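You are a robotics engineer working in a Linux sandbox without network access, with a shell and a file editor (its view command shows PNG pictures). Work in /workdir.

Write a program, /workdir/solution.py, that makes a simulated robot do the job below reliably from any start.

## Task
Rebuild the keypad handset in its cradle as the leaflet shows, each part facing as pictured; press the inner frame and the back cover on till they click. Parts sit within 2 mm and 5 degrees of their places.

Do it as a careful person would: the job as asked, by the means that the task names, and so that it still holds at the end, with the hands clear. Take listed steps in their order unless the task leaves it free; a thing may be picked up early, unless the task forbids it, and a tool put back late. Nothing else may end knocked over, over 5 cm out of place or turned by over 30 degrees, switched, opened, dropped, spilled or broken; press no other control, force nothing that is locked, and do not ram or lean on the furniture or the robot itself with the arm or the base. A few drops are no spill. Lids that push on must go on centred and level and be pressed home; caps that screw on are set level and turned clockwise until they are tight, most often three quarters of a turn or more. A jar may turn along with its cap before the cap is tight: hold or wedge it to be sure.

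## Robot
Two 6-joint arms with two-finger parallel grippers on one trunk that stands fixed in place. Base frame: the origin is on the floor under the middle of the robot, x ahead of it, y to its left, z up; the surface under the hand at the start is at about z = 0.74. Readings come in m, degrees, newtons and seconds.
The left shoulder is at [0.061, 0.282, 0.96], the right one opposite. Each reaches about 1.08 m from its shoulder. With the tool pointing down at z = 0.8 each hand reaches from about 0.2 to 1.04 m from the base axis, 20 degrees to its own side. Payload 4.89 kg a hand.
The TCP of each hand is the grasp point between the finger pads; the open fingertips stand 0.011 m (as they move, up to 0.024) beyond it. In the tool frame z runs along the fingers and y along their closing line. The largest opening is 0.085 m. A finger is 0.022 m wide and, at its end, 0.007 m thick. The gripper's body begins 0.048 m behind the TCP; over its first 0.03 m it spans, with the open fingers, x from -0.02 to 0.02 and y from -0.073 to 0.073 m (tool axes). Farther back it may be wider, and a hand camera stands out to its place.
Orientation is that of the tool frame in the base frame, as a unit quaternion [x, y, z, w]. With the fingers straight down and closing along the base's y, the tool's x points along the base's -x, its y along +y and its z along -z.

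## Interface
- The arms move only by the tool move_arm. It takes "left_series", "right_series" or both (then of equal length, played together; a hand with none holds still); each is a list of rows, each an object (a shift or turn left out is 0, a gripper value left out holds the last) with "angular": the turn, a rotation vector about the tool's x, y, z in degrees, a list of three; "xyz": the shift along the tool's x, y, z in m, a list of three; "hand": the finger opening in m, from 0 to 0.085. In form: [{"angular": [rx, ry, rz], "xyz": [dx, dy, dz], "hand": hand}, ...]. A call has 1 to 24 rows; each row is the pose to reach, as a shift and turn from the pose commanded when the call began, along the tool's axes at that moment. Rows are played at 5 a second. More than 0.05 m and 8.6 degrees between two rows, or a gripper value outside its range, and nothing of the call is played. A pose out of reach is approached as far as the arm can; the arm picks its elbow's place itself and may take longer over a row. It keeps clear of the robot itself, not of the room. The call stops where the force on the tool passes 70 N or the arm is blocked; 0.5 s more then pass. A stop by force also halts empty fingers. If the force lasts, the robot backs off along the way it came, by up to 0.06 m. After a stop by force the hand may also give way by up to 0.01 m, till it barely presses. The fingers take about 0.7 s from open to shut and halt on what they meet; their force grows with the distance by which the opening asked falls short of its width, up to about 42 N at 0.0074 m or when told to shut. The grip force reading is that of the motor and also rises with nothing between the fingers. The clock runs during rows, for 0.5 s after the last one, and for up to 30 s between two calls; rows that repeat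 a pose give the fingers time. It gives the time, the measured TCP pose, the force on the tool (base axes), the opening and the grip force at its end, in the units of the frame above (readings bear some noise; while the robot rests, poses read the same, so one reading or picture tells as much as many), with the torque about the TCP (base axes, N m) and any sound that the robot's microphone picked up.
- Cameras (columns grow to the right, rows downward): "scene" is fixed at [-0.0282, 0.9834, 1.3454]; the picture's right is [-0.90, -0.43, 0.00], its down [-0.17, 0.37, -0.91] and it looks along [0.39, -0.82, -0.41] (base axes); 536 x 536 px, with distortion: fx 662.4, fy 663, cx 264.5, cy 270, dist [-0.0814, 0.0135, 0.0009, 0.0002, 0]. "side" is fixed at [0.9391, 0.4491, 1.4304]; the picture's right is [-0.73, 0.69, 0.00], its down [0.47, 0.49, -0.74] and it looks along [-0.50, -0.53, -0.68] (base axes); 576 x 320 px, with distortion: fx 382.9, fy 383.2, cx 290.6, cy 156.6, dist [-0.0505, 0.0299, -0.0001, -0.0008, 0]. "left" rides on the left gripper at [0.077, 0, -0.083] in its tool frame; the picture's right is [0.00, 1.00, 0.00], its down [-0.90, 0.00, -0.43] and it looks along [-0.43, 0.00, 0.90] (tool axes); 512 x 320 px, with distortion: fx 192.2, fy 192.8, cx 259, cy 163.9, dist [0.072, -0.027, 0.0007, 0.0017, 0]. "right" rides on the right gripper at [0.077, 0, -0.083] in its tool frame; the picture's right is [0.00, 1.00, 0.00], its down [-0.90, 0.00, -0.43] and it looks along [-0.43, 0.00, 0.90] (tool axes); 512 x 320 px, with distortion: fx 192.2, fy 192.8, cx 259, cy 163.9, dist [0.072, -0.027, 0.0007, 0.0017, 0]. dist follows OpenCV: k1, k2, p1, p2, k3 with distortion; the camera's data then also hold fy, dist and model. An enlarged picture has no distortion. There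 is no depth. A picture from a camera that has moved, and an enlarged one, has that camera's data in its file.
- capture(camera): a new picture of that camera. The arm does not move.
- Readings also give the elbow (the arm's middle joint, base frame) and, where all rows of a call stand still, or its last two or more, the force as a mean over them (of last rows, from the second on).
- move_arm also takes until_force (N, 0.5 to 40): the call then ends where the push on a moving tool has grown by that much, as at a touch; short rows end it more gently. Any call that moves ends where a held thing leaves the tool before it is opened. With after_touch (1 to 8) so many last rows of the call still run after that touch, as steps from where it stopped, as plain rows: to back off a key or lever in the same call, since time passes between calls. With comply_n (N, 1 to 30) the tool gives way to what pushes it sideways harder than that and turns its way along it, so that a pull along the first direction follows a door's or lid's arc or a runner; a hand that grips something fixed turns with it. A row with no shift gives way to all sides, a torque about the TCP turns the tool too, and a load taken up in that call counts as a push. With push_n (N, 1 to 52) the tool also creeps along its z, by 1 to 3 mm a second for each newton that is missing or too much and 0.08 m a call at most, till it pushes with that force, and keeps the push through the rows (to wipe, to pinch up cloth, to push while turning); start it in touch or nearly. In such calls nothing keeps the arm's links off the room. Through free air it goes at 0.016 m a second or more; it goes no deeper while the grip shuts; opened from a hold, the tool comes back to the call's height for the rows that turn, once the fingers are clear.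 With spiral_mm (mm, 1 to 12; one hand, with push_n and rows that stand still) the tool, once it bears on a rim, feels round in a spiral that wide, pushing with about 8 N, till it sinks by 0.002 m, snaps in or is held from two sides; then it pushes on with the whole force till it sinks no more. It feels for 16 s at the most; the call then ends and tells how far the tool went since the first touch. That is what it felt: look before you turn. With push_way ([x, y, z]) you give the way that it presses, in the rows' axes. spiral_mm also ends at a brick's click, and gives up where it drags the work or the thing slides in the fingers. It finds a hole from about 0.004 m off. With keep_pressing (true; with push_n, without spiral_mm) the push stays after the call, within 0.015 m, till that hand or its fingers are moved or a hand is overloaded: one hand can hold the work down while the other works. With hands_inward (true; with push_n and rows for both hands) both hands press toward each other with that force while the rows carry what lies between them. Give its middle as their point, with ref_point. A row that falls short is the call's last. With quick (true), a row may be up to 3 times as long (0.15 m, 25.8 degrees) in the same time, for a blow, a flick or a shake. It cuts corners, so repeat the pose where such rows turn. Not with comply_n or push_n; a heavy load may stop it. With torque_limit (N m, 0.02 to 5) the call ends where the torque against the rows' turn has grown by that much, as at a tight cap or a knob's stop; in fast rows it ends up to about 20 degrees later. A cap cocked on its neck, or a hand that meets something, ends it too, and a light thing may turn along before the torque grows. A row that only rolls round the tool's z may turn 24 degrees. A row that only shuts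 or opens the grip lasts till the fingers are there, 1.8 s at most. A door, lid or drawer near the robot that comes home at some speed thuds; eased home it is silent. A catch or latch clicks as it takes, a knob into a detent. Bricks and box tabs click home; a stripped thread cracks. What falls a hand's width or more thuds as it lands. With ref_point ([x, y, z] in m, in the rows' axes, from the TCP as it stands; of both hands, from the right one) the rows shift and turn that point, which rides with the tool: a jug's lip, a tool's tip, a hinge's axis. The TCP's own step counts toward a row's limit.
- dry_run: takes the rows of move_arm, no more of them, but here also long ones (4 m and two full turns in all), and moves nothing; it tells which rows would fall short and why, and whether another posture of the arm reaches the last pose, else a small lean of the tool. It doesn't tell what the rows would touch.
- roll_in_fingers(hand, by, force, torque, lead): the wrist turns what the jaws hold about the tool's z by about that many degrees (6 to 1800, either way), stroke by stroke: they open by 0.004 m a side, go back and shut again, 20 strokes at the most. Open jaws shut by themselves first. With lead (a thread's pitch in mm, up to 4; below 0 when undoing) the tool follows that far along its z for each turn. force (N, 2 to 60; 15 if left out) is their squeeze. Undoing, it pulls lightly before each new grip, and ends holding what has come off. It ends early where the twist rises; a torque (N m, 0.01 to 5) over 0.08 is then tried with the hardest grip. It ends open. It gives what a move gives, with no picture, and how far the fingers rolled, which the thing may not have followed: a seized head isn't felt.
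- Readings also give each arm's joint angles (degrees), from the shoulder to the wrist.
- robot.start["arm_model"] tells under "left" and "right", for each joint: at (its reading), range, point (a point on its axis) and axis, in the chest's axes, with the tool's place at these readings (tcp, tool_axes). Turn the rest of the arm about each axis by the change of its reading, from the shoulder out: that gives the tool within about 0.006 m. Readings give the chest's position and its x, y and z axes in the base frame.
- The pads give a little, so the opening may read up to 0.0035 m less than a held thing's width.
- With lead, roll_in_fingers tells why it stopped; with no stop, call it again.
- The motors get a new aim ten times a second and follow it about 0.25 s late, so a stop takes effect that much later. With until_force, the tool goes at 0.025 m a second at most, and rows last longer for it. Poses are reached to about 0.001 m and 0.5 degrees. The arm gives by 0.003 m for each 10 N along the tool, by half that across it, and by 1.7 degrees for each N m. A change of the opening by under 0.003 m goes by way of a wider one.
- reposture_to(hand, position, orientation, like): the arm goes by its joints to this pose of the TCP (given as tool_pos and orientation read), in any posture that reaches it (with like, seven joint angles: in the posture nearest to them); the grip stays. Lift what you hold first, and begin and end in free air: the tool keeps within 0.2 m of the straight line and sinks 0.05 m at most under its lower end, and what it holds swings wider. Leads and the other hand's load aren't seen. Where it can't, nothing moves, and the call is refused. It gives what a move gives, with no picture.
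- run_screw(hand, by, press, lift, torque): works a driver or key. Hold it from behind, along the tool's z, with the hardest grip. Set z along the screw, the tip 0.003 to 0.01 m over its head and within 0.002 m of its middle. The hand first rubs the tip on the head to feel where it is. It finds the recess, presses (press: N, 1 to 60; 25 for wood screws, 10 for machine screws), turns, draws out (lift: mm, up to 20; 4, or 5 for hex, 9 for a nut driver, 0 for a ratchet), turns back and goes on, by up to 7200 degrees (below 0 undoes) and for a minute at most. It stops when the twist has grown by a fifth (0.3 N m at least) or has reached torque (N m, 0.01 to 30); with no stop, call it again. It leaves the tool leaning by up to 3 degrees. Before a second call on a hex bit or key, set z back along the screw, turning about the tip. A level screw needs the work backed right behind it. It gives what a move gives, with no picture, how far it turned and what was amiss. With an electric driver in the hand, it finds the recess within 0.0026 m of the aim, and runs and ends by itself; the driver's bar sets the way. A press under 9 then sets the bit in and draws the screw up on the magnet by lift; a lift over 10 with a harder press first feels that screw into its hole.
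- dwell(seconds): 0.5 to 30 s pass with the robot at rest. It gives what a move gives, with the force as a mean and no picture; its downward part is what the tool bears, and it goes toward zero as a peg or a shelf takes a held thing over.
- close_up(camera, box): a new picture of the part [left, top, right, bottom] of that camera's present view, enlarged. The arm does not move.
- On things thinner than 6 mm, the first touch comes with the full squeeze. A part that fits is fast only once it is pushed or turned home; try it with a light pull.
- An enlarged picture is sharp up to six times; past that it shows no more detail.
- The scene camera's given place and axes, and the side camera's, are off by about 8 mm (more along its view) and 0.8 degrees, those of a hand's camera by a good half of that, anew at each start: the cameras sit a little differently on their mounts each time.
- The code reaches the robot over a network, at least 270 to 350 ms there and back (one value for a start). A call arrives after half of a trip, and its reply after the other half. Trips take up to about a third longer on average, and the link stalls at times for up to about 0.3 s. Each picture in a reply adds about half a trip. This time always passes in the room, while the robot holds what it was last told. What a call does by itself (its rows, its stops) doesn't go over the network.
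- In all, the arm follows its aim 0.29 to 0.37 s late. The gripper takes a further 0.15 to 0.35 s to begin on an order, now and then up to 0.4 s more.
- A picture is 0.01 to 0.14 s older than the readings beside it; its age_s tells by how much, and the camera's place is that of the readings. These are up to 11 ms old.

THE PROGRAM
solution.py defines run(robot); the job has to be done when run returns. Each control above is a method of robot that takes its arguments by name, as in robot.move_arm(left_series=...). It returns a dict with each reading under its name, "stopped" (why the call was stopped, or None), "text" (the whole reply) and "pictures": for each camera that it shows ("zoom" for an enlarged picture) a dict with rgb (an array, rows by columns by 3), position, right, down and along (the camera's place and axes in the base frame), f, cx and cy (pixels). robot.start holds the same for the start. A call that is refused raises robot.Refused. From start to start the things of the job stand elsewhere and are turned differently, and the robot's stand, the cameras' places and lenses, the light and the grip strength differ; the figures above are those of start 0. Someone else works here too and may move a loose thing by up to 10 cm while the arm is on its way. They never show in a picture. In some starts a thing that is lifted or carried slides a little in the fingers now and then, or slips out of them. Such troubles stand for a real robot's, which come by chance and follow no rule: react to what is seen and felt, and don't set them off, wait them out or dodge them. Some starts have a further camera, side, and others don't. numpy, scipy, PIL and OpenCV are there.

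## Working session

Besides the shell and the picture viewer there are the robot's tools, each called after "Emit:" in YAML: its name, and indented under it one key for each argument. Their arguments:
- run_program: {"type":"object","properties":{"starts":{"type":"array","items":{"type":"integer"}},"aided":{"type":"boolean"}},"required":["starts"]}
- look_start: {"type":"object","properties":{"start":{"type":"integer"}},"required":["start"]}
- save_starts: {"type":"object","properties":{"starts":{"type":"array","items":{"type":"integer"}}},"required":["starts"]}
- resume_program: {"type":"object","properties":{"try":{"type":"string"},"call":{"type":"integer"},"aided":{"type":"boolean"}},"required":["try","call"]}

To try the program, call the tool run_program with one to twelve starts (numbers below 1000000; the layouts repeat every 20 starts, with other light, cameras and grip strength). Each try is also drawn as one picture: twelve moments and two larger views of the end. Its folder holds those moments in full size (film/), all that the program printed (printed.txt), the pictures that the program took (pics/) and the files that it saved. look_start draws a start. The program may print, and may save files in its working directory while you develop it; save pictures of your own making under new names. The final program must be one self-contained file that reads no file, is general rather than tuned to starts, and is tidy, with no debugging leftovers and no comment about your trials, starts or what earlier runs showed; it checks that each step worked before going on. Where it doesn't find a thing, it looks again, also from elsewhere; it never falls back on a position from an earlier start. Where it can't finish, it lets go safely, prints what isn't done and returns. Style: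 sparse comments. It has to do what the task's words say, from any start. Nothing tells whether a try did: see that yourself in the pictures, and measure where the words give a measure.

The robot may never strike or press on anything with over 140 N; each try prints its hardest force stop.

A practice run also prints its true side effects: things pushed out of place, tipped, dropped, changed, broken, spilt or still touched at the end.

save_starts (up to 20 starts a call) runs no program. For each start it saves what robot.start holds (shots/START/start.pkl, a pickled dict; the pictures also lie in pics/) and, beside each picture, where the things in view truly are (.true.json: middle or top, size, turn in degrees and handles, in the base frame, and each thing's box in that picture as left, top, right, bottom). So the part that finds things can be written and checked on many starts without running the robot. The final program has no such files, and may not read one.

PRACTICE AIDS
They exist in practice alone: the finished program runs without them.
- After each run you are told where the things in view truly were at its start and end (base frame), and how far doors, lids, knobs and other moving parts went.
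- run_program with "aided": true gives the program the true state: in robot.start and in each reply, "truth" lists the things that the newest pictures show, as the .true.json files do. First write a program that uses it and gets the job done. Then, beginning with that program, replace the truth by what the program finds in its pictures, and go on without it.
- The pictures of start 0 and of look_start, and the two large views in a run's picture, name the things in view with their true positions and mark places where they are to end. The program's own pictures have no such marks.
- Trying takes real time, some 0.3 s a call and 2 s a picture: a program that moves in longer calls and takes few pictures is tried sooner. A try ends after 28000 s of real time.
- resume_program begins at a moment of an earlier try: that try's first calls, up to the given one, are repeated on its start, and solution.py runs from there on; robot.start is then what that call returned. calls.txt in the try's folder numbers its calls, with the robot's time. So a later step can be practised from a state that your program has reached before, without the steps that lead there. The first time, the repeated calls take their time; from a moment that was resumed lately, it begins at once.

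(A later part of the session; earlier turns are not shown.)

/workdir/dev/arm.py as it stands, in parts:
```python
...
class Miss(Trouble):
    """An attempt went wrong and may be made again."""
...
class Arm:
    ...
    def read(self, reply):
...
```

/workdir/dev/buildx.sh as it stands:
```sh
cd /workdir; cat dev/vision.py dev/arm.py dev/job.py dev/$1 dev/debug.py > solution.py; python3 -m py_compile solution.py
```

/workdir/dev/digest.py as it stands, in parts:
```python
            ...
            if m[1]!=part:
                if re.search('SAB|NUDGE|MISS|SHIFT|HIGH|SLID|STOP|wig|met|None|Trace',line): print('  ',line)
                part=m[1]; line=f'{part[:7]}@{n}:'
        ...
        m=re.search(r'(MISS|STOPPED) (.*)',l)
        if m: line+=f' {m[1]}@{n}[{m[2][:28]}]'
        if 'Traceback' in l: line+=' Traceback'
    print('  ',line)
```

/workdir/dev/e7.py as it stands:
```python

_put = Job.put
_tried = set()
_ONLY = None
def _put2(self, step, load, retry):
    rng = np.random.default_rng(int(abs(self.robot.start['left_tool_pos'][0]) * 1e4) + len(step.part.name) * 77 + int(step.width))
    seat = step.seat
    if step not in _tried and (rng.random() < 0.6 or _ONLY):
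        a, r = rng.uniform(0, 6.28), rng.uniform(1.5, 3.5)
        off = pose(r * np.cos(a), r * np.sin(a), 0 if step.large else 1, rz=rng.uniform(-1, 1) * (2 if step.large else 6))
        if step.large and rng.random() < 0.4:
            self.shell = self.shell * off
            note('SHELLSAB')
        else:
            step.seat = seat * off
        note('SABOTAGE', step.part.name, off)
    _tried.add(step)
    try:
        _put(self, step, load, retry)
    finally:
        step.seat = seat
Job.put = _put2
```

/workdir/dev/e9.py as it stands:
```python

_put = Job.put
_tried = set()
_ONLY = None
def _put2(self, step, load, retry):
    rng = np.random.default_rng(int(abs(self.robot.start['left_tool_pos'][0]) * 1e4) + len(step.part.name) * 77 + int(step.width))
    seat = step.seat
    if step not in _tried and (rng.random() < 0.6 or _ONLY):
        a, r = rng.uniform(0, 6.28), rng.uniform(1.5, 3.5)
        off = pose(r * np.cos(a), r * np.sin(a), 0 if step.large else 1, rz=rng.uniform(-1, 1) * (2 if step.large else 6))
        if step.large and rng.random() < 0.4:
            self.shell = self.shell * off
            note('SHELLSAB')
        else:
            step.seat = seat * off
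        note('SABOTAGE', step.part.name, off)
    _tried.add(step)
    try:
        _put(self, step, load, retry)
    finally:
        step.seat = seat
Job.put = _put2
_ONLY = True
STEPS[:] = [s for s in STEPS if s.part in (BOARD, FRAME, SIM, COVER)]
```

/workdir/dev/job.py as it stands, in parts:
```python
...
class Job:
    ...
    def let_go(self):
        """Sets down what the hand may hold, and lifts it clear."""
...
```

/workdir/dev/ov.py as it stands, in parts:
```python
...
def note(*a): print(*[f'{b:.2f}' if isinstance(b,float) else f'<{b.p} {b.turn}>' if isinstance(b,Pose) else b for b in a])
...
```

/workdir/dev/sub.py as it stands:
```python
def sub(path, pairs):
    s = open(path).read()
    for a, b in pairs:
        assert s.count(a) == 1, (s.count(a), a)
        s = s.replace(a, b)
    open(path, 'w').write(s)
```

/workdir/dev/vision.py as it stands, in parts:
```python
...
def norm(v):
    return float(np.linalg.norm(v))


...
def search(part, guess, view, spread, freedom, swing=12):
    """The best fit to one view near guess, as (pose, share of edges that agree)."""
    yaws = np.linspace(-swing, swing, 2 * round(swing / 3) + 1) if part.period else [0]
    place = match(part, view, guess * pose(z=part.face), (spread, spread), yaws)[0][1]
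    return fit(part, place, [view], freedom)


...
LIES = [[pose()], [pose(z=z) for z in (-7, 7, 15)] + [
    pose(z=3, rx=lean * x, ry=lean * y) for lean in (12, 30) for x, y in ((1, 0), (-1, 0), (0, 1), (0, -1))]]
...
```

```bash
cd /workdir && cat dev/vision.py && cat dev/ov.py dev/show.sh dev/mont.py && ls runs | tail -30 && df -h . | tail -1
```

```text
"""Rebuilds the keypad handset in its cradle. Lengths are in mm, angles in degrees."""
import cv2
import numpy as np
from scipy.ndimage import gaussian_filter1d
from scipy.optimize import least_squares, minimize
from scipy.spatial.transform import Rotation


# ---------------------------------------------------------------- geometry

class Pose:
    def __init__(self, p=(0, 0, 0), R=np.eye(3)):
        self.p, self.R = np.array(p, float), np.array(R, float)

    def __mul__(self, other):
        return Pose(self.R @ other.p + self.p, self.R @ other.R)

    def __call__(self, points):
        return np.asarray(points, float) @ self.R.T + self.p

    def inv(self):
        return Pose(-self.R.T @ self.p, self.R.T)

    def moved(self, x=0.0, y=0.0, z=0.0):
        return Pose(self.p + (x, y, z), self.R)

    @property
    def yaw(self):
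        return np.degrees(np.arctan2(self.R[1, 0] - self.R[0, 1], self.R[0, 0] + self.R[1, 1]))

    @property
    def tilt(self):
        return np.degrees(np.arccos(np.clip(self.R[2, 2], -1, 1)))

    @property
    def turn(self):
        return Rotation.from_matrix(self.R).as_rotvec(degrees=True)


def pose(x=0.0, y=0.0, z=0.0, rx=0.0, ry=0.0, rz=0.0):
    return Pose((x, y, z), Rotation.from_rotvec((rx, ry, rz), degrees=True).as_matrix())


def wrap(angle, period=360.0):
    return (angle + period / 2) % period - period / 2


def norm(v):
    return float(np.linalg.norm(v))


# ---------------------------------------------------------------- the parts
# A part's frame has x toward the handset's top, y to the left, and z up from its underside.

MAT, BLUE, DARK, GOLD = (95, 160, 115), (62, 98, 185), (58, 58, 58), (240, 195, 100)
WHITE, ORANGE, RED, GREY = (235, 232, 220), (235, 145, 60), (228, 85, 72), (130, 130, 130)


def box(x, y, lx, ly, corner=0.0):
    a, b = lx / 2, ly / 2
    ring = [(a, b - corner), (a - corner, b), (corner - a, b), (-a, b - corner)]
    return np.array(ring + [(-u, -v) for u, v in ring]) + (x, y)


def oval(x, y, rx, ry=None):
    t = np.linspace(0, 2 * np.pi, 48, endpoint=False)
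    return np.stack([x + rx * np.cos(t), y + (ry or rx) * np.sin(t)], 1)


class Part:
    """Coloured patches (outline, height, colour, sharp); the first is the part's own outline."""

    def __init__(self, name, size, patches, period=360, rim=None, ground=MAT, hidden=()):
        self.name, self.size, self.patches, self.period = name, np.array(size, float), patches, period
        self.face = patches[0][1]
        self.radius = norm(self.size[:2]) / 2
        self.rim, self.mark, self.starts = rim, self, [pose()]
        self._sample_edges(ground, hidden)

    def paint(self, scale, yaw=0.0, margin=2.0, ground=MAT):
        turn = pose(rz=yaw).R[:2, :2]
        half = np.ceil((np.abs(self.patches[0][0] @ turn.T).max(0) + margin) * scale).astype(int)
        rows, cols = 2 * half + 1
        fine = 4
        image = np.full((rows * fine, cols * fine, 3), ground, np.uint8)
        mask = np.zeros(image.shape[:2], np.uint8)
        for outline, _, colour, _ in self.patches:
            corners = (outline @ turn.T * scale + half + 0.5) * fine - 0.5
            corners = [np.round(corners[:, ::-1] * 16).astype(np.int32)]
            cv2.fillPoly(image, corners, colour, shift=4)
            cv2.fillPoly(mask, corners, 255, shift=4)
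        shrink = lambda a: cv2.resize(a, (cols, rows), interpolation=cv2.INTER_AREA).astype(np.float32)
        return shrink(image), shrink(mask) / 255, half

    def _sample_edges(self, ground, hidden):
        image, _, half = self.paint(8, ground=ground)
        colour_at = lambda q: image[tuple(np.round(q * 8 + half).astype(int).T)]
        found = []
        for index, (outline, z, _, sharp) in enumerate(self.patches):
            if not sharp:
                continue
            closed = np.vstack([outline, outline[:1]])
            way = np.r_[0, np.cumsum(np.linalg.norm(np.diff(closed, axis=0), axis=1))]
            at = lambda s: np.stack([np.interp(s % way[-1], way, closed[:, k]) for k in (0, 1)], 1)
            s = np.arange(0.1, way[-1], np.clip(way[-1] / 50, 0.5, 2.0))
            q, before, after = at(s), at(s - 0.35), at(s + 0.35)
            tangent = (after - before) / np.linalg.norm(after - before, axis=1)[:, None]
            normal = tangent[:, ::-1] * (1, -1)
            step = colour_at(q - 0.35 * normal) - colour_at(q + 0.35 * normal)
            keep = (np.linalg.norm(before + after - 2 * q, axis=1) < 0.15) & (np.linalg.norm(step, axis=1) > 30)
            found.append(np.c_[q, np.full(len(q), z), normal, np.zeros(len(q)), step, np.full(len(q), index)][keep])
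        found = np.vstack(found)
        for middle, half in hidden:
            found = found[(np.abs(found[:, :2] - middle) > half).any(1)]
        self.points, self.normals, self.steps, self.owner = found[:, :3], found[:, 3:6], found[:, 6:9], found[:, 9]

    def edges_from(self, eye):
        """Edge points as seen from eye, and which are clear: a wall shows its foot or its top, or mirrors."""
        points, clear = self.points.copy(), np.ones(len(self.points), bool)
        if self.rim:
            own = self.owner == 0
            facing = np.einsum('ij,ij->i', eye - points, self.normals)[own] / abs(eye[2])
            points[own, 2] = np.where(facing > 0, *self.rim)
            clear[own] = (facing < 0.02) | (facing > 0.3) | (self.face < 10)
        return points, clear


SHELL = Part('front shell', (116, 50, 9), [
    (box(0, 0, 116, 50, 3), 2.0, BLUE, False), (box(19.55, 0, 38.8, 32.9, 0.2), 2.0, DARK, True),
    (box(48.5, 0, 1.8, 10), 2.0, DARK, False)] + [
    (box(-10.1 - 7.9 * i, y, 6.8, 11, 0.3), 2.0, DARK, True) for i in range(5) for y in (-12, 0, 12)])
EARPIECE = Part('earpiece', (8, 15, 2.6), [
    (box(0, 0, 8, 15, 1.3), 2.6, DARK, False), (box(0, 0, 5.2, 7.6, 0.4), 2.6, (195, 195, 192), True)] + [
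    (box(0, y, 3.3, 1.65), 2.6, GOLD, True) for y in (-5.8, 5.8)], period=180)
DISPLAY = Part('display', (44, 36, 2.8), [
    (box(0, 0, 44, 36, 0.5), 2.8, (208, 206, 200), True), (box(-15.5, 0, 11.9, 22), 2.8, ORANGE, True),
    (box(-12.55, 0, 2.7, 17.1), 2.8, (230, 190, 100), False), (box(3, 0, 6.4, 18.2), 2.8, (250, 250, 248), True),
    (box(3.2, 0, 4.6, 15.6), 2.8, (150, 150, 148), False), (box(12.5, 0, 4, 20.5), 2.8, (155, 154, 150), False)],
    rim=(0.3, 2.4))
KEYPAD = Part('keypad', (42, 38, 2.8), [
    (box(0, 0, 42, 38, 1.5), 2.8, WHITE, False), (box(15.1, 13, 5.9, 8.4, 0.5), 2.8, (80, 175, 100), True),
    (box(15.1, -13, 5.9, 8.4, 0.5), 2.8, RED, True), (oval(15.2, 0, 5.1, 6.5), 2.8, GREY, False),
    (oval(15.2, 0, 4.4, 5.8), 2.8, WHITE, True)] + [
    (oval(5.2 - 7.27 * i, y, 1.15), 2.8, (115, 115, 115), True) for i in range(4) for y in (-12, 0, 12)])
PINS = [(49, 17), (49, -17), (-51, 15), (-51, -15)]
BOARD = Part('main board', (108.4, 44, 1.2), [
    (box(0.15, 0, 108.4, 44, 1.5), 1.2, (62, 135, 82), False), (box(7.7, 0, 19.7, 31.7, 0.3), 1.2, WHITE, True),
    (box(-14.6, 5.65, 18.6, 20.3, 0.3), 1.2, WHITE, True), (box(-12.4, -11.95, 9.9, 9.7), 1.2, DARK, True),
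    (box(-50.35, 0, 7.4, 10.6), 1.2, WHITE, True)] + [
    (oval(x, y, 3.15), 1.2, GOLD, True) for x, y in PINS] + [
    (oval(x, y, 1.9), 1.2, (45, 85, 60), False) for x, y in PINS])
MOTOR = Part('vibration motor', (12, 12, 3.2), [
    (oval(0, 0, 6), 3.2, (205, 205, 200), False), (oval(0, 0, 4.45), 3.2, RED, True)], period=0)
RING = [(oval(0, 0, 2.58), 6.7, (140, 135, 130), True), (oval(0, 0, 2.02), 6.7, (35, 35, 35), True)]
CAMERA = Part('camera', (10, 10, 6.7), [(box(0, 0, 9.8, 9.8, 0.5), 4.2, (45, 45, 45), True)] + RING,
              period=90, rim=(0.2, 3.9))
# Its black body does not show between the fingers or in its socket.
CAMERA.mark = Part('lens', (10, 10, 6.7), [(box(0, 0, 9.8, 9.8, 0.5), 4.2, (45, 45, 45), False)] + RING, period=0)
FRAME = Part('inner frame', (112, 46, 8), [
    (box(0, 0, 112, 46, 2.5), 1.0, GREY, False), (box(39.8, 0, 28.8, 16.2), 1.0, (55, 115, 75), False),
    (box(-4.35, 0, 25.2, 15.3), 1.0, (68, 68, 70), True), (box(14.2, 0, 4.8, 12), 1.0, (175, 175, 170), False)] + [
    (box(x, y, 2.6, 2.5), 1.0, GOLD, True) for x in (1.1, -6.8) for y in (-3.95, 0, 3.95)] + [
    (oval(x, y, 1.9), 1.0, (50, 95, 65), True) for x, y in PINS])
SPEAKER = Part('loudspeaker', (14, 20, 3.6), [
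    (box(0, 0, 14, 20, 1.5), 3.6, DARK, False), (oval(0, 0, 5.36, 7.65), 3.6, (220, 178, 85), True),
    (oval(0, 0, 2.8, 4.0), 3.6, (110, 110, 110), True)], period=180)
SIM = Part('SIM card', (25, 15, 0.8), [
    (np.array([(12.5, -4.5), (12.5, 7.5), (-12.5, 7.5), (-12.5, -7.5), (9.5, -7.5)]), 0.8, (250, 155, 65), True),
    (box(9.6, 2.05, 3.4, 8.9, 0.2), 0.8, (250, 248, 245), True), (box(1.2, 0.1, 5, 7.6), 0.8, (252, 215, 180), False)],
    ground=GREY)
BATTERY = Part('battery', (53, 34, 5), [
    (box(0, 0, 53, 34, 0.8), 5.0, DARK, False), (box(-2.3, 0, 47.4, 32.6, 0.4), 5.0, (220, 182, 50), True)] + [
    (box(24.05, y, 2.5, 2.5, 0.2), 5.0, GOLD, True) for y in (12.2, 8.65, 5.1)] + [
    (box(17, -10.4, 5.6, 2.2), 5.0, DARK, True)])
COVER = Part('back cover', (116, 50, 14), [
    (box(0, 0, 116, 50, 3.5), 14.0, BLUE, True), (oval(47.65, 0, 4.62), 14.1, (190, 190, 190), True),
    (oval(47.65, 0, 3.58), 14.1, (30, 40, 45), True), (box(5, 0, 3.6, 22), 14.0, (130, 150, 205), False)] + [
    (box(-46.8 + 2.333 * i, 2.25 * j - 7.875, 1.25, 1.25), 14.0, (45, 60, 115), True)
    for i in range(4) for j in range(8)], rim=(0.0, 13.2), ground=GREY)
# A fit may catch on the wrong row of keys, contacts or holes, so it starts from several places.
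SHELL.starts += [pose(x) for x in (-7.9, -4, 4, 7.9)]
FRAME.starts += [pose(x, y) for x in (-3.5, 0, 3.5) for y in (-3.9, 0, 3.9) if x or y]
COVER.starts += [pose(x, y) for x, y in ((2, 0), (-2, 0), (0, 1.6), (0, -1.6))]


# ---------------------------------------------------------------- seeing

class View:
    """A picture, the pose of the camera that took it, and its lens."""

    def __init__(self, picture, eye):
        self.rgb, self.eye = picture['rgb'].astype(np.float32), eye
        self.f = np.array([picture['f'], picture.get('fy', picture['f'])])
        self.centre = np.array([picture['cx'], picture['cy']])
        self.dist = picture.get('dist')

    def project(self, points, eye=None):
        q = (eye or self.eye).inv()(points)
        uv = q[..., :2] / np.maximum(q[..., 2:], 1.0)
        if self.dist is not None:
            k1, k2, p1, p2, k3 = self.dist
            x, y = uv[..., 0], uv[..., 1]
            r2 = np.minimum(x * x + y * y, 3.0)
            k = 1 + r2 * (k1 + r2 * (k2 + r2 * k3))
            uv = np.stack([x * k + 2 * p1 * x * y + p2 * (r2 + 2 * x * x),
                           y * k + 2 * p2 * x * y + p1 * (r2 + 2 * y * y)], -1)
        return uv * self.f + self.centre

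    def sample(self, points):
        uv = self.project(points).astype(np.float32)
        rows, cols = self.rgb.shape[:2]
        inside = (uv[..., 0] > 0) & (uv[..., 0] < cols - 1) & (uv[..., 1] > 0) & (uv[..., 1] < rows - 1)
        return cv2.remap(self.rgb, uv[..., 0], uv[..., 1], cv2.INTER_LINEAR, borderMode=cv2.BORDER_REPLICATE), inside

    def plan(self, plane, half, scale):
        """The picture laid onto a plane; rows run along its x and columns along its y."""
        u, v = (np.arange(-round(h * scale), round(h * scale) + 1) / scale for h in half)
        u, v = np.meshgrid(u, v, indexing='ij')
        return self.sample(plane(np.stack([u, v, 0 * u], -1)))


def find_edges(part, place, view, reach):
    """For each edge point in view, the nearest strong step of the right colours across it."""
    points, seen = part.edges_from(place.inv()(view.eye.p))
    tangents = np.cross((0, 0, 1), part.normals)
    pixel = norm(view.eye.p - place.p) / view.f[0]
    gap = max(0.05, pixel / 3)
    blur = max(0.1, 0.8 * pixel)
    across = np.arange(-round((reach + 2 * blur) / gap), round((reach + 2 * blur) / gap) + 1) * gap
    profile = 0.0
    for along in (-0.2, 0.0, 0.2):
        line = (points + along * tangents)[:, None] + across[:, None] * part.normals[:, None]
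        colours, inside = view.sample(place(line))
        profile, seen = profile + colours / 3, seen & inside[:, len(across) // 2]
    signal = np.einsum('ijk,ik->ij', profile, part.steps) / (part.steps ** 2).sum(1)[:, None]
    slope = -gaussian_filter1d(signal, blur / gap, axis=1, order=1, mode='nearest') * 3.5 * blur / gap
    peaks = (slope[:, 1:-1] >= slope[:, :-2]) & (slope[:, 1:-1] > slope[:, 2:]) & (np.abs(across[1:-1]) <= reach)
    merit = np.where(peaks, np.minimum(slope[:, 1:-1], 0.9) * (1 - 0.4 * (across[1:-1] / reach) ** 2), 0)
    best, rows = merit.argmax(1) + 1, np.arange(len(points))
    a, b, c = slope[rows, best - 1], slope[rows, best], slope[rows, best + 1]
    offset = across[best] + gap * np.clip((a - c) / np.minimum(2 * (a - 2 * b + c), -1e-9), -1, 1)
    hit = seen & (merit.max(1) > 0.18)
    at = points + offset[:, None] * part.normals
    uv = view.project(place(at))
    run = view.project(place(at + 0.1 * tangents)) - uv
    normal = run[:, ::-1] * (1, -1) / np.linalg.norm(run, axis=1)[:, None] * pixel
    return points[hit], uv[hit], normal[hit], seen, hit, offset


def misfit(view, edges, place, eye=None):
    points, uv, normal = edges[:3]
    return np.einsum('ij,ij->i', view.project(place(points), eye) - uv, normal)


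LEVEL = (30, 30, 0.001, 0.001, 0.001, 30)
NEAR = (30, 30, 1, 1, 1, 30)
FLAT = (30, 30, 10, 0.001, 0.001, 30)
FREE = (30, 30, 10, 10, 10, 30)


def fit(part, guess, views, freedom=LEVEL, reach=2.0):
    """Refines a pose on the part's edges in one or two views. Gives it with the share of edges that agree."""
    return max((refine(part, guess * start, views, freedom, reach) for start in part.starts), key=lambda f: f[1])


def refine(part, guess, views, freedom, reach):
    freedom = np.array([*freedom, 1.0])
    if not part.period:
        freedom[3:6] = np.minimum(freedom[3:6], (2, 2, 0.001))
    # The rays of two views may pass each other by up to 1 mm.
    aside = np.cross(views[0].eye.p - guess.p, views[-1].eye.p - guess.p)
    aside /= max(norm(aside), 1e-6)
    places = lambda y: [(guess * pose(*y[:6])).moved(*(aside * np.tanh(y[6]) * k)) for k in (-0.5, 0.5)]
    x = np.zeros(7)
    for span in (reach, reach / 2, 0.6, 0.4):
        edges = [find_edges(part, place, view, span) for view, place in zip(views, places(x))]
        if sum(len(e[0]) for e in edges) < 8:
            return guess, 0.0

        def errors(y):
            off = np.concatenate([misfit(*each) for each in zip(views, edges, places(y))]) / (span / 4)
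            return np.r_[off / (1 + off ** 2) ** 0.35, 2 * y / freedom]

        x = least_squares(errors, x, x_scale=np.minimum(freedom, 1), max_nfev=20).x
    agree = [(np.abs(misfit(v, e, place)) < 0.25).sum() / max(e[3].sum(), 0.3 * len(part.points))
             for v, e, place in zip(views, edges, places(x))]
    return guess * pose(*x[:6]), float(min(agree))


GLARES = (0.0, 0.45)


def match(part, view, plane, half, yaws=None, count=1, scale=None):
    """The best places of the part's face in a plane, as (likeness, pose), by template search."""
    scale = scale or float(np.clip(24 / part.radius, 0.6, 2.5))
    if yaws is None:
        yaws = np.arange(0, part.period or 1, np.clip(200 / part.radius, 4, 15))
    sharp = max(1, round(view.f[0] / norm(view.eye.p - plane.p) / scale))
    rows, cols = (2 * round((h + part.radius + 3) * scale) + 1 for h in half)
    image, _ = view.plan(plane, ((rows * sharp - 1) / 2 / sharp / scale, (cols * sharp - 1) / 2 / sharp / scale),
                         scale * sharp)
    image = cv2.resize(image, (cols, rows), interpolation=cv2.INTER_AREA)
    image = tones(image)
    best, angle = np.full((rows, cols), -1.0), np.zeros((rows, cols))
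    for yaw in yaws:
        template, mask, (r, c) = part.paint(scale, yaw)
        weight = np.maximum(mask, 0.35 * cv2.dilate(mask, np.ones((3, 3)), iterations=max(1, round(1.5 * scale))))
        template = cv2.GaussianBlur(template, (0, 0), 0.6)
        glare = (255 - template) * (template.max(-1, keepdims=True) / 255) ** 2
        score = np.full((rows, cols), -1.0)
        score[r:rows - r, c:cols - c] = np.max([likeness(image, tones(template + k * glare), weight)
                                                for k in GLARES], 0)
        angle[score > best] = yaw
        best = np.maximum(best, score)
    found = []
    for _ in range(count):
        r, c = np.unravel_index(best.argmax(), best.shape)
        where = plane * pose((r - rows // 2) / scale, (c - cols // 2) / scale, -part.face, rz=angle[r, c])
        found.append((float(best[r, c]), where))
        cv2.circle(best, (int(c), int(r)), round(part.size[:2].min() * scale * 0.7), -1.0, -1)
    return found


def search(part, guess, view, spread, freedom, swing=12):
    """The best fit to one view near guess, as (pose, share of edges that agree)."""
    yaws = np.linspace(-swing, swing, 2 * round(swing / 3) + 1) if part.period else [0]
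    place = match(part, view, guess * pose(z=part.face), (spread, spread), yaws)[0][1]
    return fit(part, place, [view], freedom)


def crossing(part, place, views, spread):
    """Moves a pose that fits the first view along its ray, to where the second view shows the part."""
    face = (0, 0, part.face)
    other = match(part, views[1], place * pose(*face), (spread, spread), [0])[0][1]
    rays = np.stack([place(face) - views[0].eye.p, views[1].eye.p - other(face)], 1)
    along = np.linalg.lstsq(rays, views[1].eye.p - views[0].eye.p, rcond=None)[0][0]
    return place.moved(*(rays[:, 0] * np.clip(along - 1, -0.25, 0.25)))


LIES = [[pose()], [pose(z=z) for z in (-7, 7, 15)] + [
    pose(z=3, rx=lean * x, ry=lean * y) for lean in (12, 30) for x, y in ((1, 0), (-1, 0), (0, 1), (0, -1))]]


def find(part, guesses, views, spread, swing=12):
    """The part's pose from two views, at whatever height and lean it lies near the guesses; else None."""
    def rate(guess):
        place, score = fit(part, guess, views, FREE)
        return place, score, match(part, views[0], place * pose(z=part.face), (1, 1), [0])[0][0]

    found = [rate(guess) for guess in guesses]
    for lies in LIES:
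        for guess in (guess * lie for guess in guesses for lie in lies if part.period or not lie.tilt):
            seen = search(part, guess, views[0], spread, FREE if part.radius > 25 else LEVEL, swing)[0]
            found.append(rate(crossing(part, seen, views, spread)))
        place, score, alike = max(found, key=lambda f: f[1] + f[2] / 2)
        note('find', part.name, len(found), place, score, alike)
        if score > 0.7 and alike > 0.1:
            break
    return place if score > 0.5 and score + alike / 2 > 0.6 else None


def tones(rgb):
    """Log brightness and two colour differences, which light and shade change little."""
    r, g, b = np.moveaxis(np.log(rgb + 25), -1, 0)
    return np.stack([(r + g + b) / 4, r - g, b - g], -1).astype(np.float32)


def likeness(image, template, weight):
    """1 for a perfect match. A change of brightness or colour cast over the whole patch costs little."""
    total = weight.sum()
    slide = lambda a, b: cv2.matchTemplate(np.ascontiguousarray(a), np.ascontiguousarray(b), cv2.TM_CCORR) / total
    mean = (template * weight[..., None]).sum((0, 1)) / total
    centred = template - mean
    spread = ((centred ** 2).sum(-1) * weight).sum() / total
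    means = np.stack([slide(image[..., k], weight) for k in range(3)], -1)
    variance = slide((image ** 2).sum(-1), weight) - (means ** 2).sum(-1)
    error = variance + spread - 2 * slide(image, centred * weight[..., None])
    error += ((means - mean) ** 2 * (0.25, 0.6, 0.6)).sum(-1)
    return 1 - error / (variance + spread + 0.01)
import sys, pickle, numpy as np, cv2
exec(''.join(open(f'/workdir/dev/{n}.py').read() for n in ('vision','arm','job')))
def note(*a): print(*[f'{b:.2f}' if isinstance(b,float) else f'<{b.p} {b.turn}>' if isinstance(b,Pose) else b for b in a])
np.set_printoptions(precision=2, suppress=True, linewidth=200)
def load(run, i):
    d = pickle.load(open(f'{run}/views.pkl', 'rb'))[i]
    rgb = cv2.imread(f'{run}/v{i:03d}.png')[::-1, ::-1, ::-1]
    v = View(dict(rgb=rgb, f=d['f'][0], fy=d['f'][1], cx=d['centre'][0], cy=d['centre'][1], dist=d['dist']), Pose(*d['eye']))
    v.hand = Pose(*d['hand'])
    return v
def overlay(part, place, v, k=3, span=0.6):
    img = cv2.resize(v.rgb.astype(np.uint8), None, fx=k, fy=k, interpolation=cv2.INTER_CUBIC)
    e = find_edges(part, place, v, span)
    pts = v.project(place(part.edges_from(place.inv()(v.eye.p))[0]))
    ok = np.zeros(len(pts), bool); ok[e[4]] = np.abs(misfit(v, e, place)) < 0.25
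    for p, good, hit in zip(pts, ok, e[4]):
        cv2.circle(img, tuple(int(round((c + 0.5) * k - 0.5)) for c in p), 1, (0, 255, 0) if good else (255, 255, 0) if hit else (255, 0, 0), -1)
    return img[::-1, ::-1, ::-1]
def sheet(imgs, cols, out='/tmp/m.png'):
    while len(imgs) % cols: imgs.append(np.zeros_like(imgs[0]))
    cv2.imwrite(out, np.vstack([np.hstack(imgs[i:i + cols]) for i in range(0, len(imgs), cols)]))
echo "=========== $1 calls $2-$3"; awk -v a=$2 -v b=$3 '{ if ($1 ~ /^[0-9]+$/) n=$1; if (n>=a && n<=b) print }' /workdir/runs/$1/trace.txt | sed -e "s/; the commanded pose is now the measured one//; s/'comply_n': 8, 'until_force': 6/C/; s/'camera': //" | cut -c1-230; awk -v a=$2 -v b=$3 '{ n=substr($1,2)+0; if (n>=a && n<=b) print }' /workdir/runs/$1/log.txt | cut -c1-200
import sys
from PIL import Image, ImageDraw
def mont(files, out, cols=3, scale=1.0, rot=False, label=True):
    ims=[Image.open(f).convert('RGB') for f in files]
    if rot: ims=[i.rotate(180) for i in ims]
    w=int(max(i.width for i in ims)*scale); h=int(max(i.height for i in ims)*scale)
    W=Image.new('RGB',(cols*w,((len(ims)+cols-1)//cols)*h))
    for k,i in enumerate(ims):
        i=i.resize((int(i.width*scale),int(i.height*scale)),Image.BICUBIC)
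        if label: ImageDraw.Draw(i).text((2,2),files[k].split('/')[-1][:-4],fill=(255,255,0))
        W.paste(i,((k%cols)*w,(k//cols)*h))
    W.save(out)
if __name__=='__main__':
    mont(sys.argv[5:],sys.argv[1],int(sys.argv[2]),float(sys.argv[3]),bool(int(sys.argv[4])))
025_start15
026_start15
027_start20
027_start21
027_start22
027_start23
027_start24
027_start25
027_start26
027_start27
027_start28
027_start29
028_start20
028_start21
028_start22
028_start23
028_start24
028_start25
029_start22
029_start28
029_start30
029_start31
029_start32
029_start33
029_start34
029_start35
029_start36
029_start37
029_start38
029_start39
/dev/vda        252G  4.6G   77G   6% /
```

```bash
cd /workdir && sed -i 's/step.width/step.grip.width/' dev/e7.py dev/e9.py && cat > dev/e10.py <<'EOF'

_rng = None
_armed = {}
_seen = set()
_play = Arm.play
def _play2(self, steps, opening=None, **options):
    if self.loaded and _armed and not options and norm(steps[-1][:3]) > 5:
        d = self.at.R @ steps[-1][:3]
        kind = 'travel' if norm(d[:2]) > 15 else 'lift' if d[2] > 0 else 'descent'
        if kind == _armed['kind']:
            moving = max(1, len(steps) - sum(np.allclose(s, steps[-1]) for s in steps) + 1)
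            f = _armed['frac']
            rows = [steps[-1] * min(f, i / moving) for i in range(1, int(np.ceil(f * moving)) + 1)]
            _armed.clear()
            _play(self, rows + [rows[-1]])
            _play(self, [np.zeros(6)] * 2, self.opening + 8)
            note('SIMSLIP', kind, f, self.at.p)
            self.loaded = False
            raise Miss('simulated slip')
    return _play(self, steps, opening, **options)
Arm.play = _play2

_install = Job.install
def _install2(self, step):
    global _rng
    if _rng is None:
        _rng = np.random.default_rng(int(abs(self.robot.start['left_tool_pos'][0]) * 1e4) + SEED)
    _armed.clear()
    if _rng.random() < SHARE:
        _armed.update(kind=_rng.choice(['lift', 'travel', 'descent'], p=[0.25, 0.6, 0.15]), frac=_rng.uniform(0.1, 0.95))
    try:
        _install(self, step)
    except Trouble as t:
        note('GAVEUP', step.part.name, t)
        self.let_go()
Job.install = _install2
SEED, SHARE = 0, 0.6
EOF
python3 - <<'EOF'
exec(open('/workdir/dev/sub.py').read())
sub('/workdir/dev/digest.py', [("SAB|NUDGE|MISS|SHIFT|HIGH|SLID|STOP|wig|met|None|Trace","SAB|NUDGE|MISS|SHIFT|HIGH|SLID|STOP|wig|met|None|Trace|SLIP|GAVE|SETB"),
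("        if 'Traceback' in l", """        m=re.search(r'SIMSLIP (\\w+) ([\\d.]+)',l)
        if m: line+=f' SLIP@{n}({m[1][:3]}{m[2]})'
        m=re.search(r'LIES <\\[(.*?)\\] \\[(.*?)\\]>',l)
        if m and ('SLIP' in line or 'MISS' in line):
            p=[float(v) for v in (m[1]+' '+m[2]).split()]
            line+=f' LIES({p[0]:.0f},{p[1]:.0f},{p[2]:.1f},t{(p[3]**2+p[4]**2)**.5:.0f})'
        if 'SETBACK' in l: line+=' SETBACK'
        if 'GAVEUP' in l: line+=' **GAVEUP**'
        if 'Traceback' in l"""),
("""        if m: line+=f' {m[1]}@{n}[{m[2][:28]}]'""","""        if m and 'simulated' not in l: line+=f' {m[1]}@{n}[{m[2][:22]}]'""")])
EOF
sh dev/buildx.sh e10.py && echo ok
```

```text
ok
```

Emit:
run_program:
  starts: [40,41,42,43,44,45,46,47]
  aided: true

```text
start 40: the program ran to its end; ended at 2456 s after 1313 calls; force stops 0; side effects: none; picture: runs/030_start40/film.png
truly, at the start (base frame, m): white keypad middle [0.463, 0.145, 0.756], turned -90.0 degrees; silver display middle [0.563, 0.145, 0.756], turned -90.0 degrees; small black earpiece middle [0.588, 0.215, 0.756], turned -90.0 degrees; green main board middle [0.513, 0.295, 0.756], turned -90.0 degrees; square phone camera middle [0.513, 0.215, 0.758], turned -90.0 degrees; round vibration motor middle [0.438, 0.215, 0.757], turned -90.0 degrees; gold loudspeaker middle [0.593, -0.12, 0.757], turned -90.0 degrees; orange sim card middle [0.528, -0.12, 0.755], turned -90.0 degrees; yellow battery middle [0.443, -0.12, 0.758], turned -90.0 degrees; grey inner frame middle [0.513, -0.045, 0.759], turned -90.0 degrees; blue back cover middle [0.537, -0.291, 0.753], turned -26.0 degrees; blue front shell middle [0.513, 0.05, 0.767], turned -90.0 degrees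; aluminium cradle middle [0.513, 0.05, 0.757], turned -90.0 degrees; green work board middle [0.513, 0.05, 0.747], turned -90.0 degrees; keypad phone leaflet middle [0.803, -0.01, 0.873], turned -85.0 degrees
truly, at the end (base frame, m): white keypad middle [0.487, 0.05, 0.765], turned -90.0 degrees; silver display middle [0.532, 0.05, 0.765], turned -90.0 degrees; small black earpiece middle [0.561, 0.05, 0.765], turned -90.0 degrees; green main board middle [0.513, 0.05, 0.768], turned -90.0 degrees; square phone camera middle [0.56, 0.05, 0.772], turned -91.0 degrees; round vibration motor middle [0.518, 0.103, 0.75], turned 90.0 degrees; gold loudspeaker middle [0.593, -0.12, 0.757], turned -90.0 degrees; orange sim card middle [0.528, -0.12, 0.755], turned -90.0 degrees; yellow battery middle [0.443, -0.12, 0.758], turned -90.0 degrees; grey inner frame middle [0.513, 0.0, 0.761], turned -90.0 degrees; blue back cover middle [0.513, 0.05, 0.771], turned -90.0 degrees

start 41: the program ran to its end; ended at 2161 s after 1297 calls; force stops 0; side effects: none; picture: runs/030_start41/film.png
truly, at the start (base frame, m): white keypad middle [0.363, 0.145, 0.756], turned -90.0 degrees; silver display middle [0.463, 0.145, 0.756], turned -90.0 degrees; small black earpiece middle [0.488, 0.215, 0.756], turned -90.0 degrees; green main board middle [0.413, 0.295, 0.756], turned -90.0 degrees; square phone camera middle [0.413, 0.215, 0.758], turned -90.0 degrees; round vibration motor middle [0.338, 0.215, 0.757], turned -90.0 degrees; gold loudspeaker middle [0.493, -0.12, 0.757], turned -90.0 degrees; orange sim card middle [0.428, -0.12, 0.755], turned -90.0 degrees; yellow battery middle [0.343, -0.12, 0.758], turned -90.0 degrees; grey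 inner frame middle [0.413, -0.045, 0.759], turned -90.0 degrees; blue back cover middle [0.399, -0.234, 0.755], turned 8.0 degrees; keypad phone leaflet middle [0.706, -0.022, 0.873], turned -103.0 degrees; blue front shell middle [0.413, 0.05, 0.767], turned -90.0 degrees; aluminium cradle middle [0.413, 0.05, 0.757], turned -90.0 degrees; green work board middle [0.413, 0.05, 0.747], turned -90.0 degrees
truly, at the end (base frame, m): white keypad middle [0.387, 0.05, 0.765], turned -90.0 degrees; silver display middle [0.433, 0.05, 0.765], turned -89.0 degrees; small black earpiece middle [0.461, 0.051, 0.765], turned -90.0 degrees; green main board middle [0.414, 0.226, 0.755], turned -90.0 degrees; square phone camera middle [0.411, 0.205, 0.751], turned -73.0 degrees; round vibration motor middle [0.338, 0.215, 0.757], turned -90.0 degrees; gold loudspeaker middle [0.371, 0.051, 0.772], turned -90.0 degrees; orange sim card middle [0.423, -0.077, 0.748], turned -90.0 degrees; yellow battery middle [0.409, 0.051, 0.774], turned -90.0 degrees; grey inner frame middle [0.414, 0.05, 0.772], turned -90.0 degrees; blue back cover middle [0.414, 0.05, 0.771], turned -90.0 degrees; keypad phone leaflet middle [0.706, -0.022, 0.873], turned -103.0 degrees

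start 42: the program ran to its end; ended at 1581 s after 1008 calls; force stops 0; side effects: none; picture: runs/030_start42/film.png
truly, at the start (base frame, m): white keypad middle [0.363, 0.045, 0.756], turned -90.0 degrees; silver display middle [0.463, 0.045, 0.756], turned -90.0 degrees; small black earpiece middle [0.488, 0.115, 0.756], turned -90.0 degrees; green main board middle [0.413, 0.195, 0.756], turned -90.0 degrees; square phone camera middle [0.413, 0.115, 0.758], turned -90.0 degrees; round vibration motor middle [0.338, 0.115, 0.757], turned -90.0 degrees; gold loudspeaker middle [0.493, -0.22, 0.757], turned -90.0 degrees; orange sim card middle [0.428, -0.22, 0.755], turned -90.0 degrees; yellow battery middle [0.343, -0.22, 0.758], turned -90.0 degrees; grey inner frame middle [0.413, -0.145, 0.759], turned -90.0 degrees; blue back cover middle [0.345, -0.334, 0.755], turned -4.0 degrees; keypad phone leaflet middle [0.717, -0.092, 0.873], turned -89.0 degrees; blue front shell middle [0.413, -0.05, 0.767], turned -90.0 degrees; aluminium cradle middle [0.413, -0.05, 0.757], turned -90.0 degrees; green work board middle [0.413, -0.05, 0.747], turned -90.0 degrees; yellow spares carton middle [0.917, -0.522, 0.815], turned -86.0 degrees
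truly, at the end (base frame, m): white keypad middle [0.387, -0.049, 0.765], turned -90.0 degrees; silver display middle [0.433, -0.05, 0.765], turned -90.0 degrees; small black earpiece middle [0.462, -0.05, 0.765], turned -90.0 degrees; green main board middle [0.413, -0.001, 0.758], turned -90.0 degrees; square phone camera middle [0.413, 0.115, 0.758], turned -90.0 degrees; round vibration motor middle [0.338, 0.115, 0.757], turned -90.0 degrees; gold loudspeaker middle [0.37, -0.049, 0.772], turned -90.0 degrees; orange sim card middle [0.408, -0.05, 0.77], turned -89.0 degrees; yellow battery middle [0.408, -0.05, 0.774], turned -90.0 degrees; grey inner frame middle [0.413, -0.05, 0.772], turned -90.0 degrees; blue back cover middle [0.413, -0.05, 0.771], turned -90.0 degrees

start 43: the program ran to its end; ended at 2170 s after 1317 calls; force stops 0; side effects: none; picture: runs/030_start43/film.png
truly, at the start (base frame, m): white keypad middle [0.363, 0.145, 0.756], turned -90.0 degrees; silver display middle [0.463, 0.145, 0.756], turned -90.0 degrees; small black earpiece middle [0.488, 0.215, 0.756], turned -90.0 degrees; green main board middle [0.413, 0.295, 0.756], turned -90.0 degrees; square phone camera middle [0.413, 0.215, 0.758], turned -90.0 degrees; round vibration motor middle [0.338, 0.215, 0.757], turned -90.0 degrees; gold loudspeaker middle [0.493, -0.12, 0.757], turned -90.0 degrees; orange sim card middle [0.428, -0.12, 0.755], turned -90.0 degrees; yellow battery middle [0.343, -0.12, 0.758], turned -90.0 degrees; grey inner frame middle [0.413, -0.045, 0.759], turned -90.0 degrees; blue back cover middle [0.431, -0.182, 0.755], turned 84.0 degrees; keypad phone leaflet middle [0.713, 0.087, 0.873], turned -79.0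 degrees; blue front shell middle [0.413, 0.05, 0.767], turned -90.0 degrees; aluminium cradle middle [0.413, 0.05, 0.757], turned -90.0 degrees; green work board middle [0.413, 0.05, 0.747], turned -90.0 degrees
truly, at the end (base frame, m): white keypad middle [0.388, 0.051, 0.765], turned -90.0 degrees; silver display middle [0.433, 0.051, 0.765], turned -91.0 degrees; green main board middle [0.413, 0.115, 0.753], turned -90.0 degrees; square phone camera middle [0.414, 0.217, 0.758], turned -90.0 degrees; round vibration motor middle [0.339, 0.217, 0.757], turned -90.0 degrees; gold loudspeaker middle [0.371, 0.051, 0.772], turned -90.0 degrees; orange sim card middle [0.422, -0.057, 0.748], turned -90.0 degrees; yellow battery middle [0.344, -0.118, 0.758], turned -90.0 degrees; grey inner frame middle [0.414, 0.051, 0.772], turned -90.0 degrees; blue back cover middle [0.414, 0.051, 0.771], turned -90.0 degrees

start 44: the program ran to its end; ended at 2529 s after 1347 calls; force stops 0; side effects: none; picture: runs/030_start44/film.png
truly, at the start (base frame, m): white keypad middle [0.413, 0.145, 0.756], turned -90.0 degrees; silver display middle [0.513, 0.145, 0.756], turned -90.0 degrees; small black earpiece middle [0.538, 0.215, 0.756], turned -90.0 degrees; green main board middle [0.463, 0.295, 0.756], turned -90.0 degrees; square phone camera middle [0.463, 0.215, 0.758], turned -90.0 degrees; round vibration motor middle [0.388, 0.215, 0.757], turned -90.0 degrees; gold loudspeaker middle [0.543, -0.12, 0.757], turned -90.0 degrees; orange sim card middle [0.478, -0.12, 0.755], turned -90.0 degrees; yellow battery middle [0.393, -0.12, 0.758], turned -90.0 degrees; grey inner frame middle [0.463, -0.045, 0.759], turned -90.0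 degrees; blue back cover middle [0.51, -0.283, 0.753], turned 69.0 degrees; keypad phone leaflet middle [0.733, 0.128, 0.873], turned -88.0 degrees; blue front shell middle [0.463, 0.05, 0.767], turned -90.0 degrees; aluminium cradle middle [0.463, 0.05, 0.757], turned -90.0 degrees; green work board middle [0.463, 0.05, 0.747], turned -90.0 degrees
truly, at the end (base frame, m): white keypad middle [0.437, 0.051, 0.765], turned -90.0 degrees; silver display middle [0.483, 0.051, 0.765], turned -90.0 degrees; small black earpiece middle [0.523, 0.211, 0.749], turned -111.0 degrees; green main board middle [0.463, 0.051, 0.768], turned -90.0 degrees; square phone camera middle [0.51, 0.051, 0.772], turned -90.0 degrees; gold loudspeaker middle [0.42, 0.052, 0.77], turned -91.0 degrees; orange sim card middle [0.478, -0.12, 0.755], turned -90.0 degrees; yellow battery middle [0.393, -0.12, 0.758], turned -90.0 degrees; grey inner frame middle [0.463, -0.016, 0.757], turned -90.0 degrees; blue back cover middle [0.463, 0.051, 0.771], turned -90.0 degrees; keypad phone leaflet middle [0.733, 0.128, 0.873], turned -88.0 degrees

start 45: the program ran to its end; ended at 1932 s after 980 calls; force stops 0; side effects: none; picture: runs/030_start45/film.png
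truly, at the start (base frame, m): white keypad middle [0.413, 0.045, 0.756], turned -90.0 degrees; silver display middle [0.513, 0.045, 0.756], turned -90.0 degrees; small black earpiece middle [0.538, 0.115, 0.756], turned -90.0 degrees; green main board middle [0.463, 0.195, 0.756], turned -90.0 degrees; square phone camera middle [0.463, 0.115, 0.758], turned -90.0 degrees; round vibration motor middle [0.388, 0.115, 0.757], turned -90.0 degrees; gold loudspeaker middle [0.543, -0.22, 0.757], turned -90.0 degrees; orange sim card middle [0.478, -0.22, 0.755], turned -90.0 degrees; yellow battery middle [0.393, -0.22, 0.758], turned -90.0 degrees; grey inner frame middle [0.463, -0.145, 0.759], turned -90.0 degrees; blue back cover middle [0.568, -0.333, 0.755], turned 1.0 degrees; keypad phone leaflet middle [0.758, -0.028, 0.873], turned -94.0 degrees; yellow spares carton middle [0.967, -0.522, 0.815], turned -86.0 degrees; blue front shell middle [0.463, -0.05, 0.767], turned -90.0 degrees; aluminium cradle middle [0.463, -0.05, 0.757], turned -90.0 degrees; green work board middle [0.463, -0.05, 0.747], turned -90.0 degrees
truly, at the end (base frame, m): white keypad middle [0.438, -0.05, 0.765], turned -90.0 degrees; silver display middle [0.484, -0.05, 0.765], turned -90.0 degrees; small black earpiece middle [0.512, -0.05, 0.765], turned -92.0 degrees; green main board middle [0.465, -0.05, 0.768], turned -90.0 degrees; square phone camera middle [0.512, -0.049, 0.772], turned -90.0 degrees; gold loudspeaker middle [0.543, -0.22, 0.757], turned -90.0 degrees; orange sim card middle [0.478, -0.22, 0.755], turned -90.0 degrees; yellow battery middle [0.393, -0.22, 0.758], turned -90.0 degrees; grey inner frame middle [0.465, -0.101, 0.761], turned -90.0 degrees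; blue back cover middle [0.464, -0.05, 0.771], turned -90.0 degrees

start 46: the program ran to its end; ended at 3002 s after 1585 calls; force stops 0; side effects: none; picture: runs/030_start46/film.png
truly, at the start (base frame, m): white keypad middle [0.563, 0.145, 0.756], turned -90.0 degrees; silver display middle [0.663, 0.145, 0.756], turned -90.0 degrees; small black earpiece middle [0.688, 0.215, 0.756], turned -90.0 degrees; green main board middle [0.613, 0.295, 0.756], turned -90.0 degrees; square phone camera middle [0.613, 0.215, 0.758], turned -90.0 degrees; round vibration motor middle [0.538, 0.215, 0.757], turned -90.0 degrees; gold loudspeaker middle [0.693, -0.12, 0.757], turned -90.0 degrees; orange sim card middle [0.628, -0.12, 0.755], turned -90.0 degrees; yellow battery middle [0.543, -0.12, 0.758], turned -90.0 degrees; grey inner frame middle [0.613, -0.045, 0.759], turned -90.0 degrees; blue back cover middle [0.632, -0.281, 0.754], turned -125.0 degrees; blue front shell middle [0.613, 0.05, 0.767], turned -90.0 degrees; aluminium cradle middle [0.613, 0.05, 0.757], turned -90.0 degrees; green work board middle [0.613, 0.05, 0.747], turned -90.0 degrees; keypad phone leaflet middle [0.875, 0.06, 0.873], turned -88.0 degrees
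truly, at the end (base frame, m): white keypad middle [0.587, 0.051, 0.765], turned -90.0 degrees; silver display middle [0.633, 0.051, 0.765], turned -90.0 degrees; small black earpiece middle [0.668, 0.093, 0.755], turned -179.0 degrees; green main board middle [0.613, 0.195, 0.753], turned -90.0 degrees; square phone camera middle [0.613, 0.23, 0.751], turned -93.0 degrees; round vibration motor middle [0.538, 0.215, 0.757], turned -90.0 degrees; gold loudspeaker middle [0.57, 0.051, 0.772], turned -90.0 degrees; orange sim card middle [0.609, 0.051, 0.77], turned -90.0 degrees; yellow battery middle [0.609, 0.051, 0.774], turned -90.0 degrees; grey inner frame middle [0.614, 0.051, 0.772], turned -90.0 degrees; blue back cover middle [0.622, -0.025, 0.758], turned -79.0 degrees

start 47: the program ran to its end; ended at 2231 s after 1317 calls; force stops 0; side effects: none; picture: runs/030_start47/film.png
truly, at the start (base frame, m): white keypad middle [0.363, 0.145, 0.756], turned -90.0 degrees; silver display middle [0.463, 0.145, 0.756], turned -90.0 degrees; small black earpiece middle [0.488, 0.215, 0.756], turned -90.0 degrees; green main board middle [0.413, 0.295, 0.756], turned -90.0 degrees; square phone camera middle [0.413, 0.215, 0.758], turned -90.0 degrees; round vibration motor middle [0.338, 0.215, 0.757], turned -90.0 degrees; gold loudspeaker middle [0.493, -0.12, 0.757], turned -90.0 degrees; orange sim card middle [0.428, -0.12, 0.755], turned -90.0 degrees; yellow battery middle [0.343, -0.12, 0.758], turned -90.0 degrees; grey inner frame middle [0.413, -0.045, 0.759], turned -90.0 degrees; blue back cover middle [0.369, -0.265, 0.755], turned -170.0 degrees; keypad phone leaflet middle [0.703, 0.076, 0.873], turned -91.0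 degrees; yellow spares carton middle [0.917, -0.422, 0.815], turned -86.0 degrees; white spares carton middle [0.92, -0.415, 0.785], turned -93.0 degrees; teal spares carton middle [0.918, -0.42, 0.755], turned -88.0 degrees; blue front shell middle [0.413, 0.05, 0.767], turned -90.0 degrees
truly, at the end (base frame, m): white keypad middle [0.389, 0.042, 0.765], turned -87.0 degrees; silver display middle [0.434, 0.045, 0.765], turned -87.0 degrees; small black earpiece middle [0.463, 0.046, 0.765], turned -87.0 degrees; green main board middle [0.415, 0.043, 0.768], turned -87.0 degrees; square phone camera middle [0.456, -0.002, 0.754], turned 72.0 degrees; round vibration motor middle [0.445, 0.001, 0.756], turned 160.0 degrees; gold loudspeaker middle [0.493, -0.12, 0.757], turned -90.0 degrees; orange sim card middle [0.428, -0.12, 0.755], turned -90.0 degrees; yellow battery middle [0.343, -0.12, 0.758], turned -90.0 degrees; grey inner frame middle [0.413, -0.019, 0.757], turned -87.0 degrees; blue back cover middle [0.415, 0.044, 0.771], turned -87.0 degrees
```

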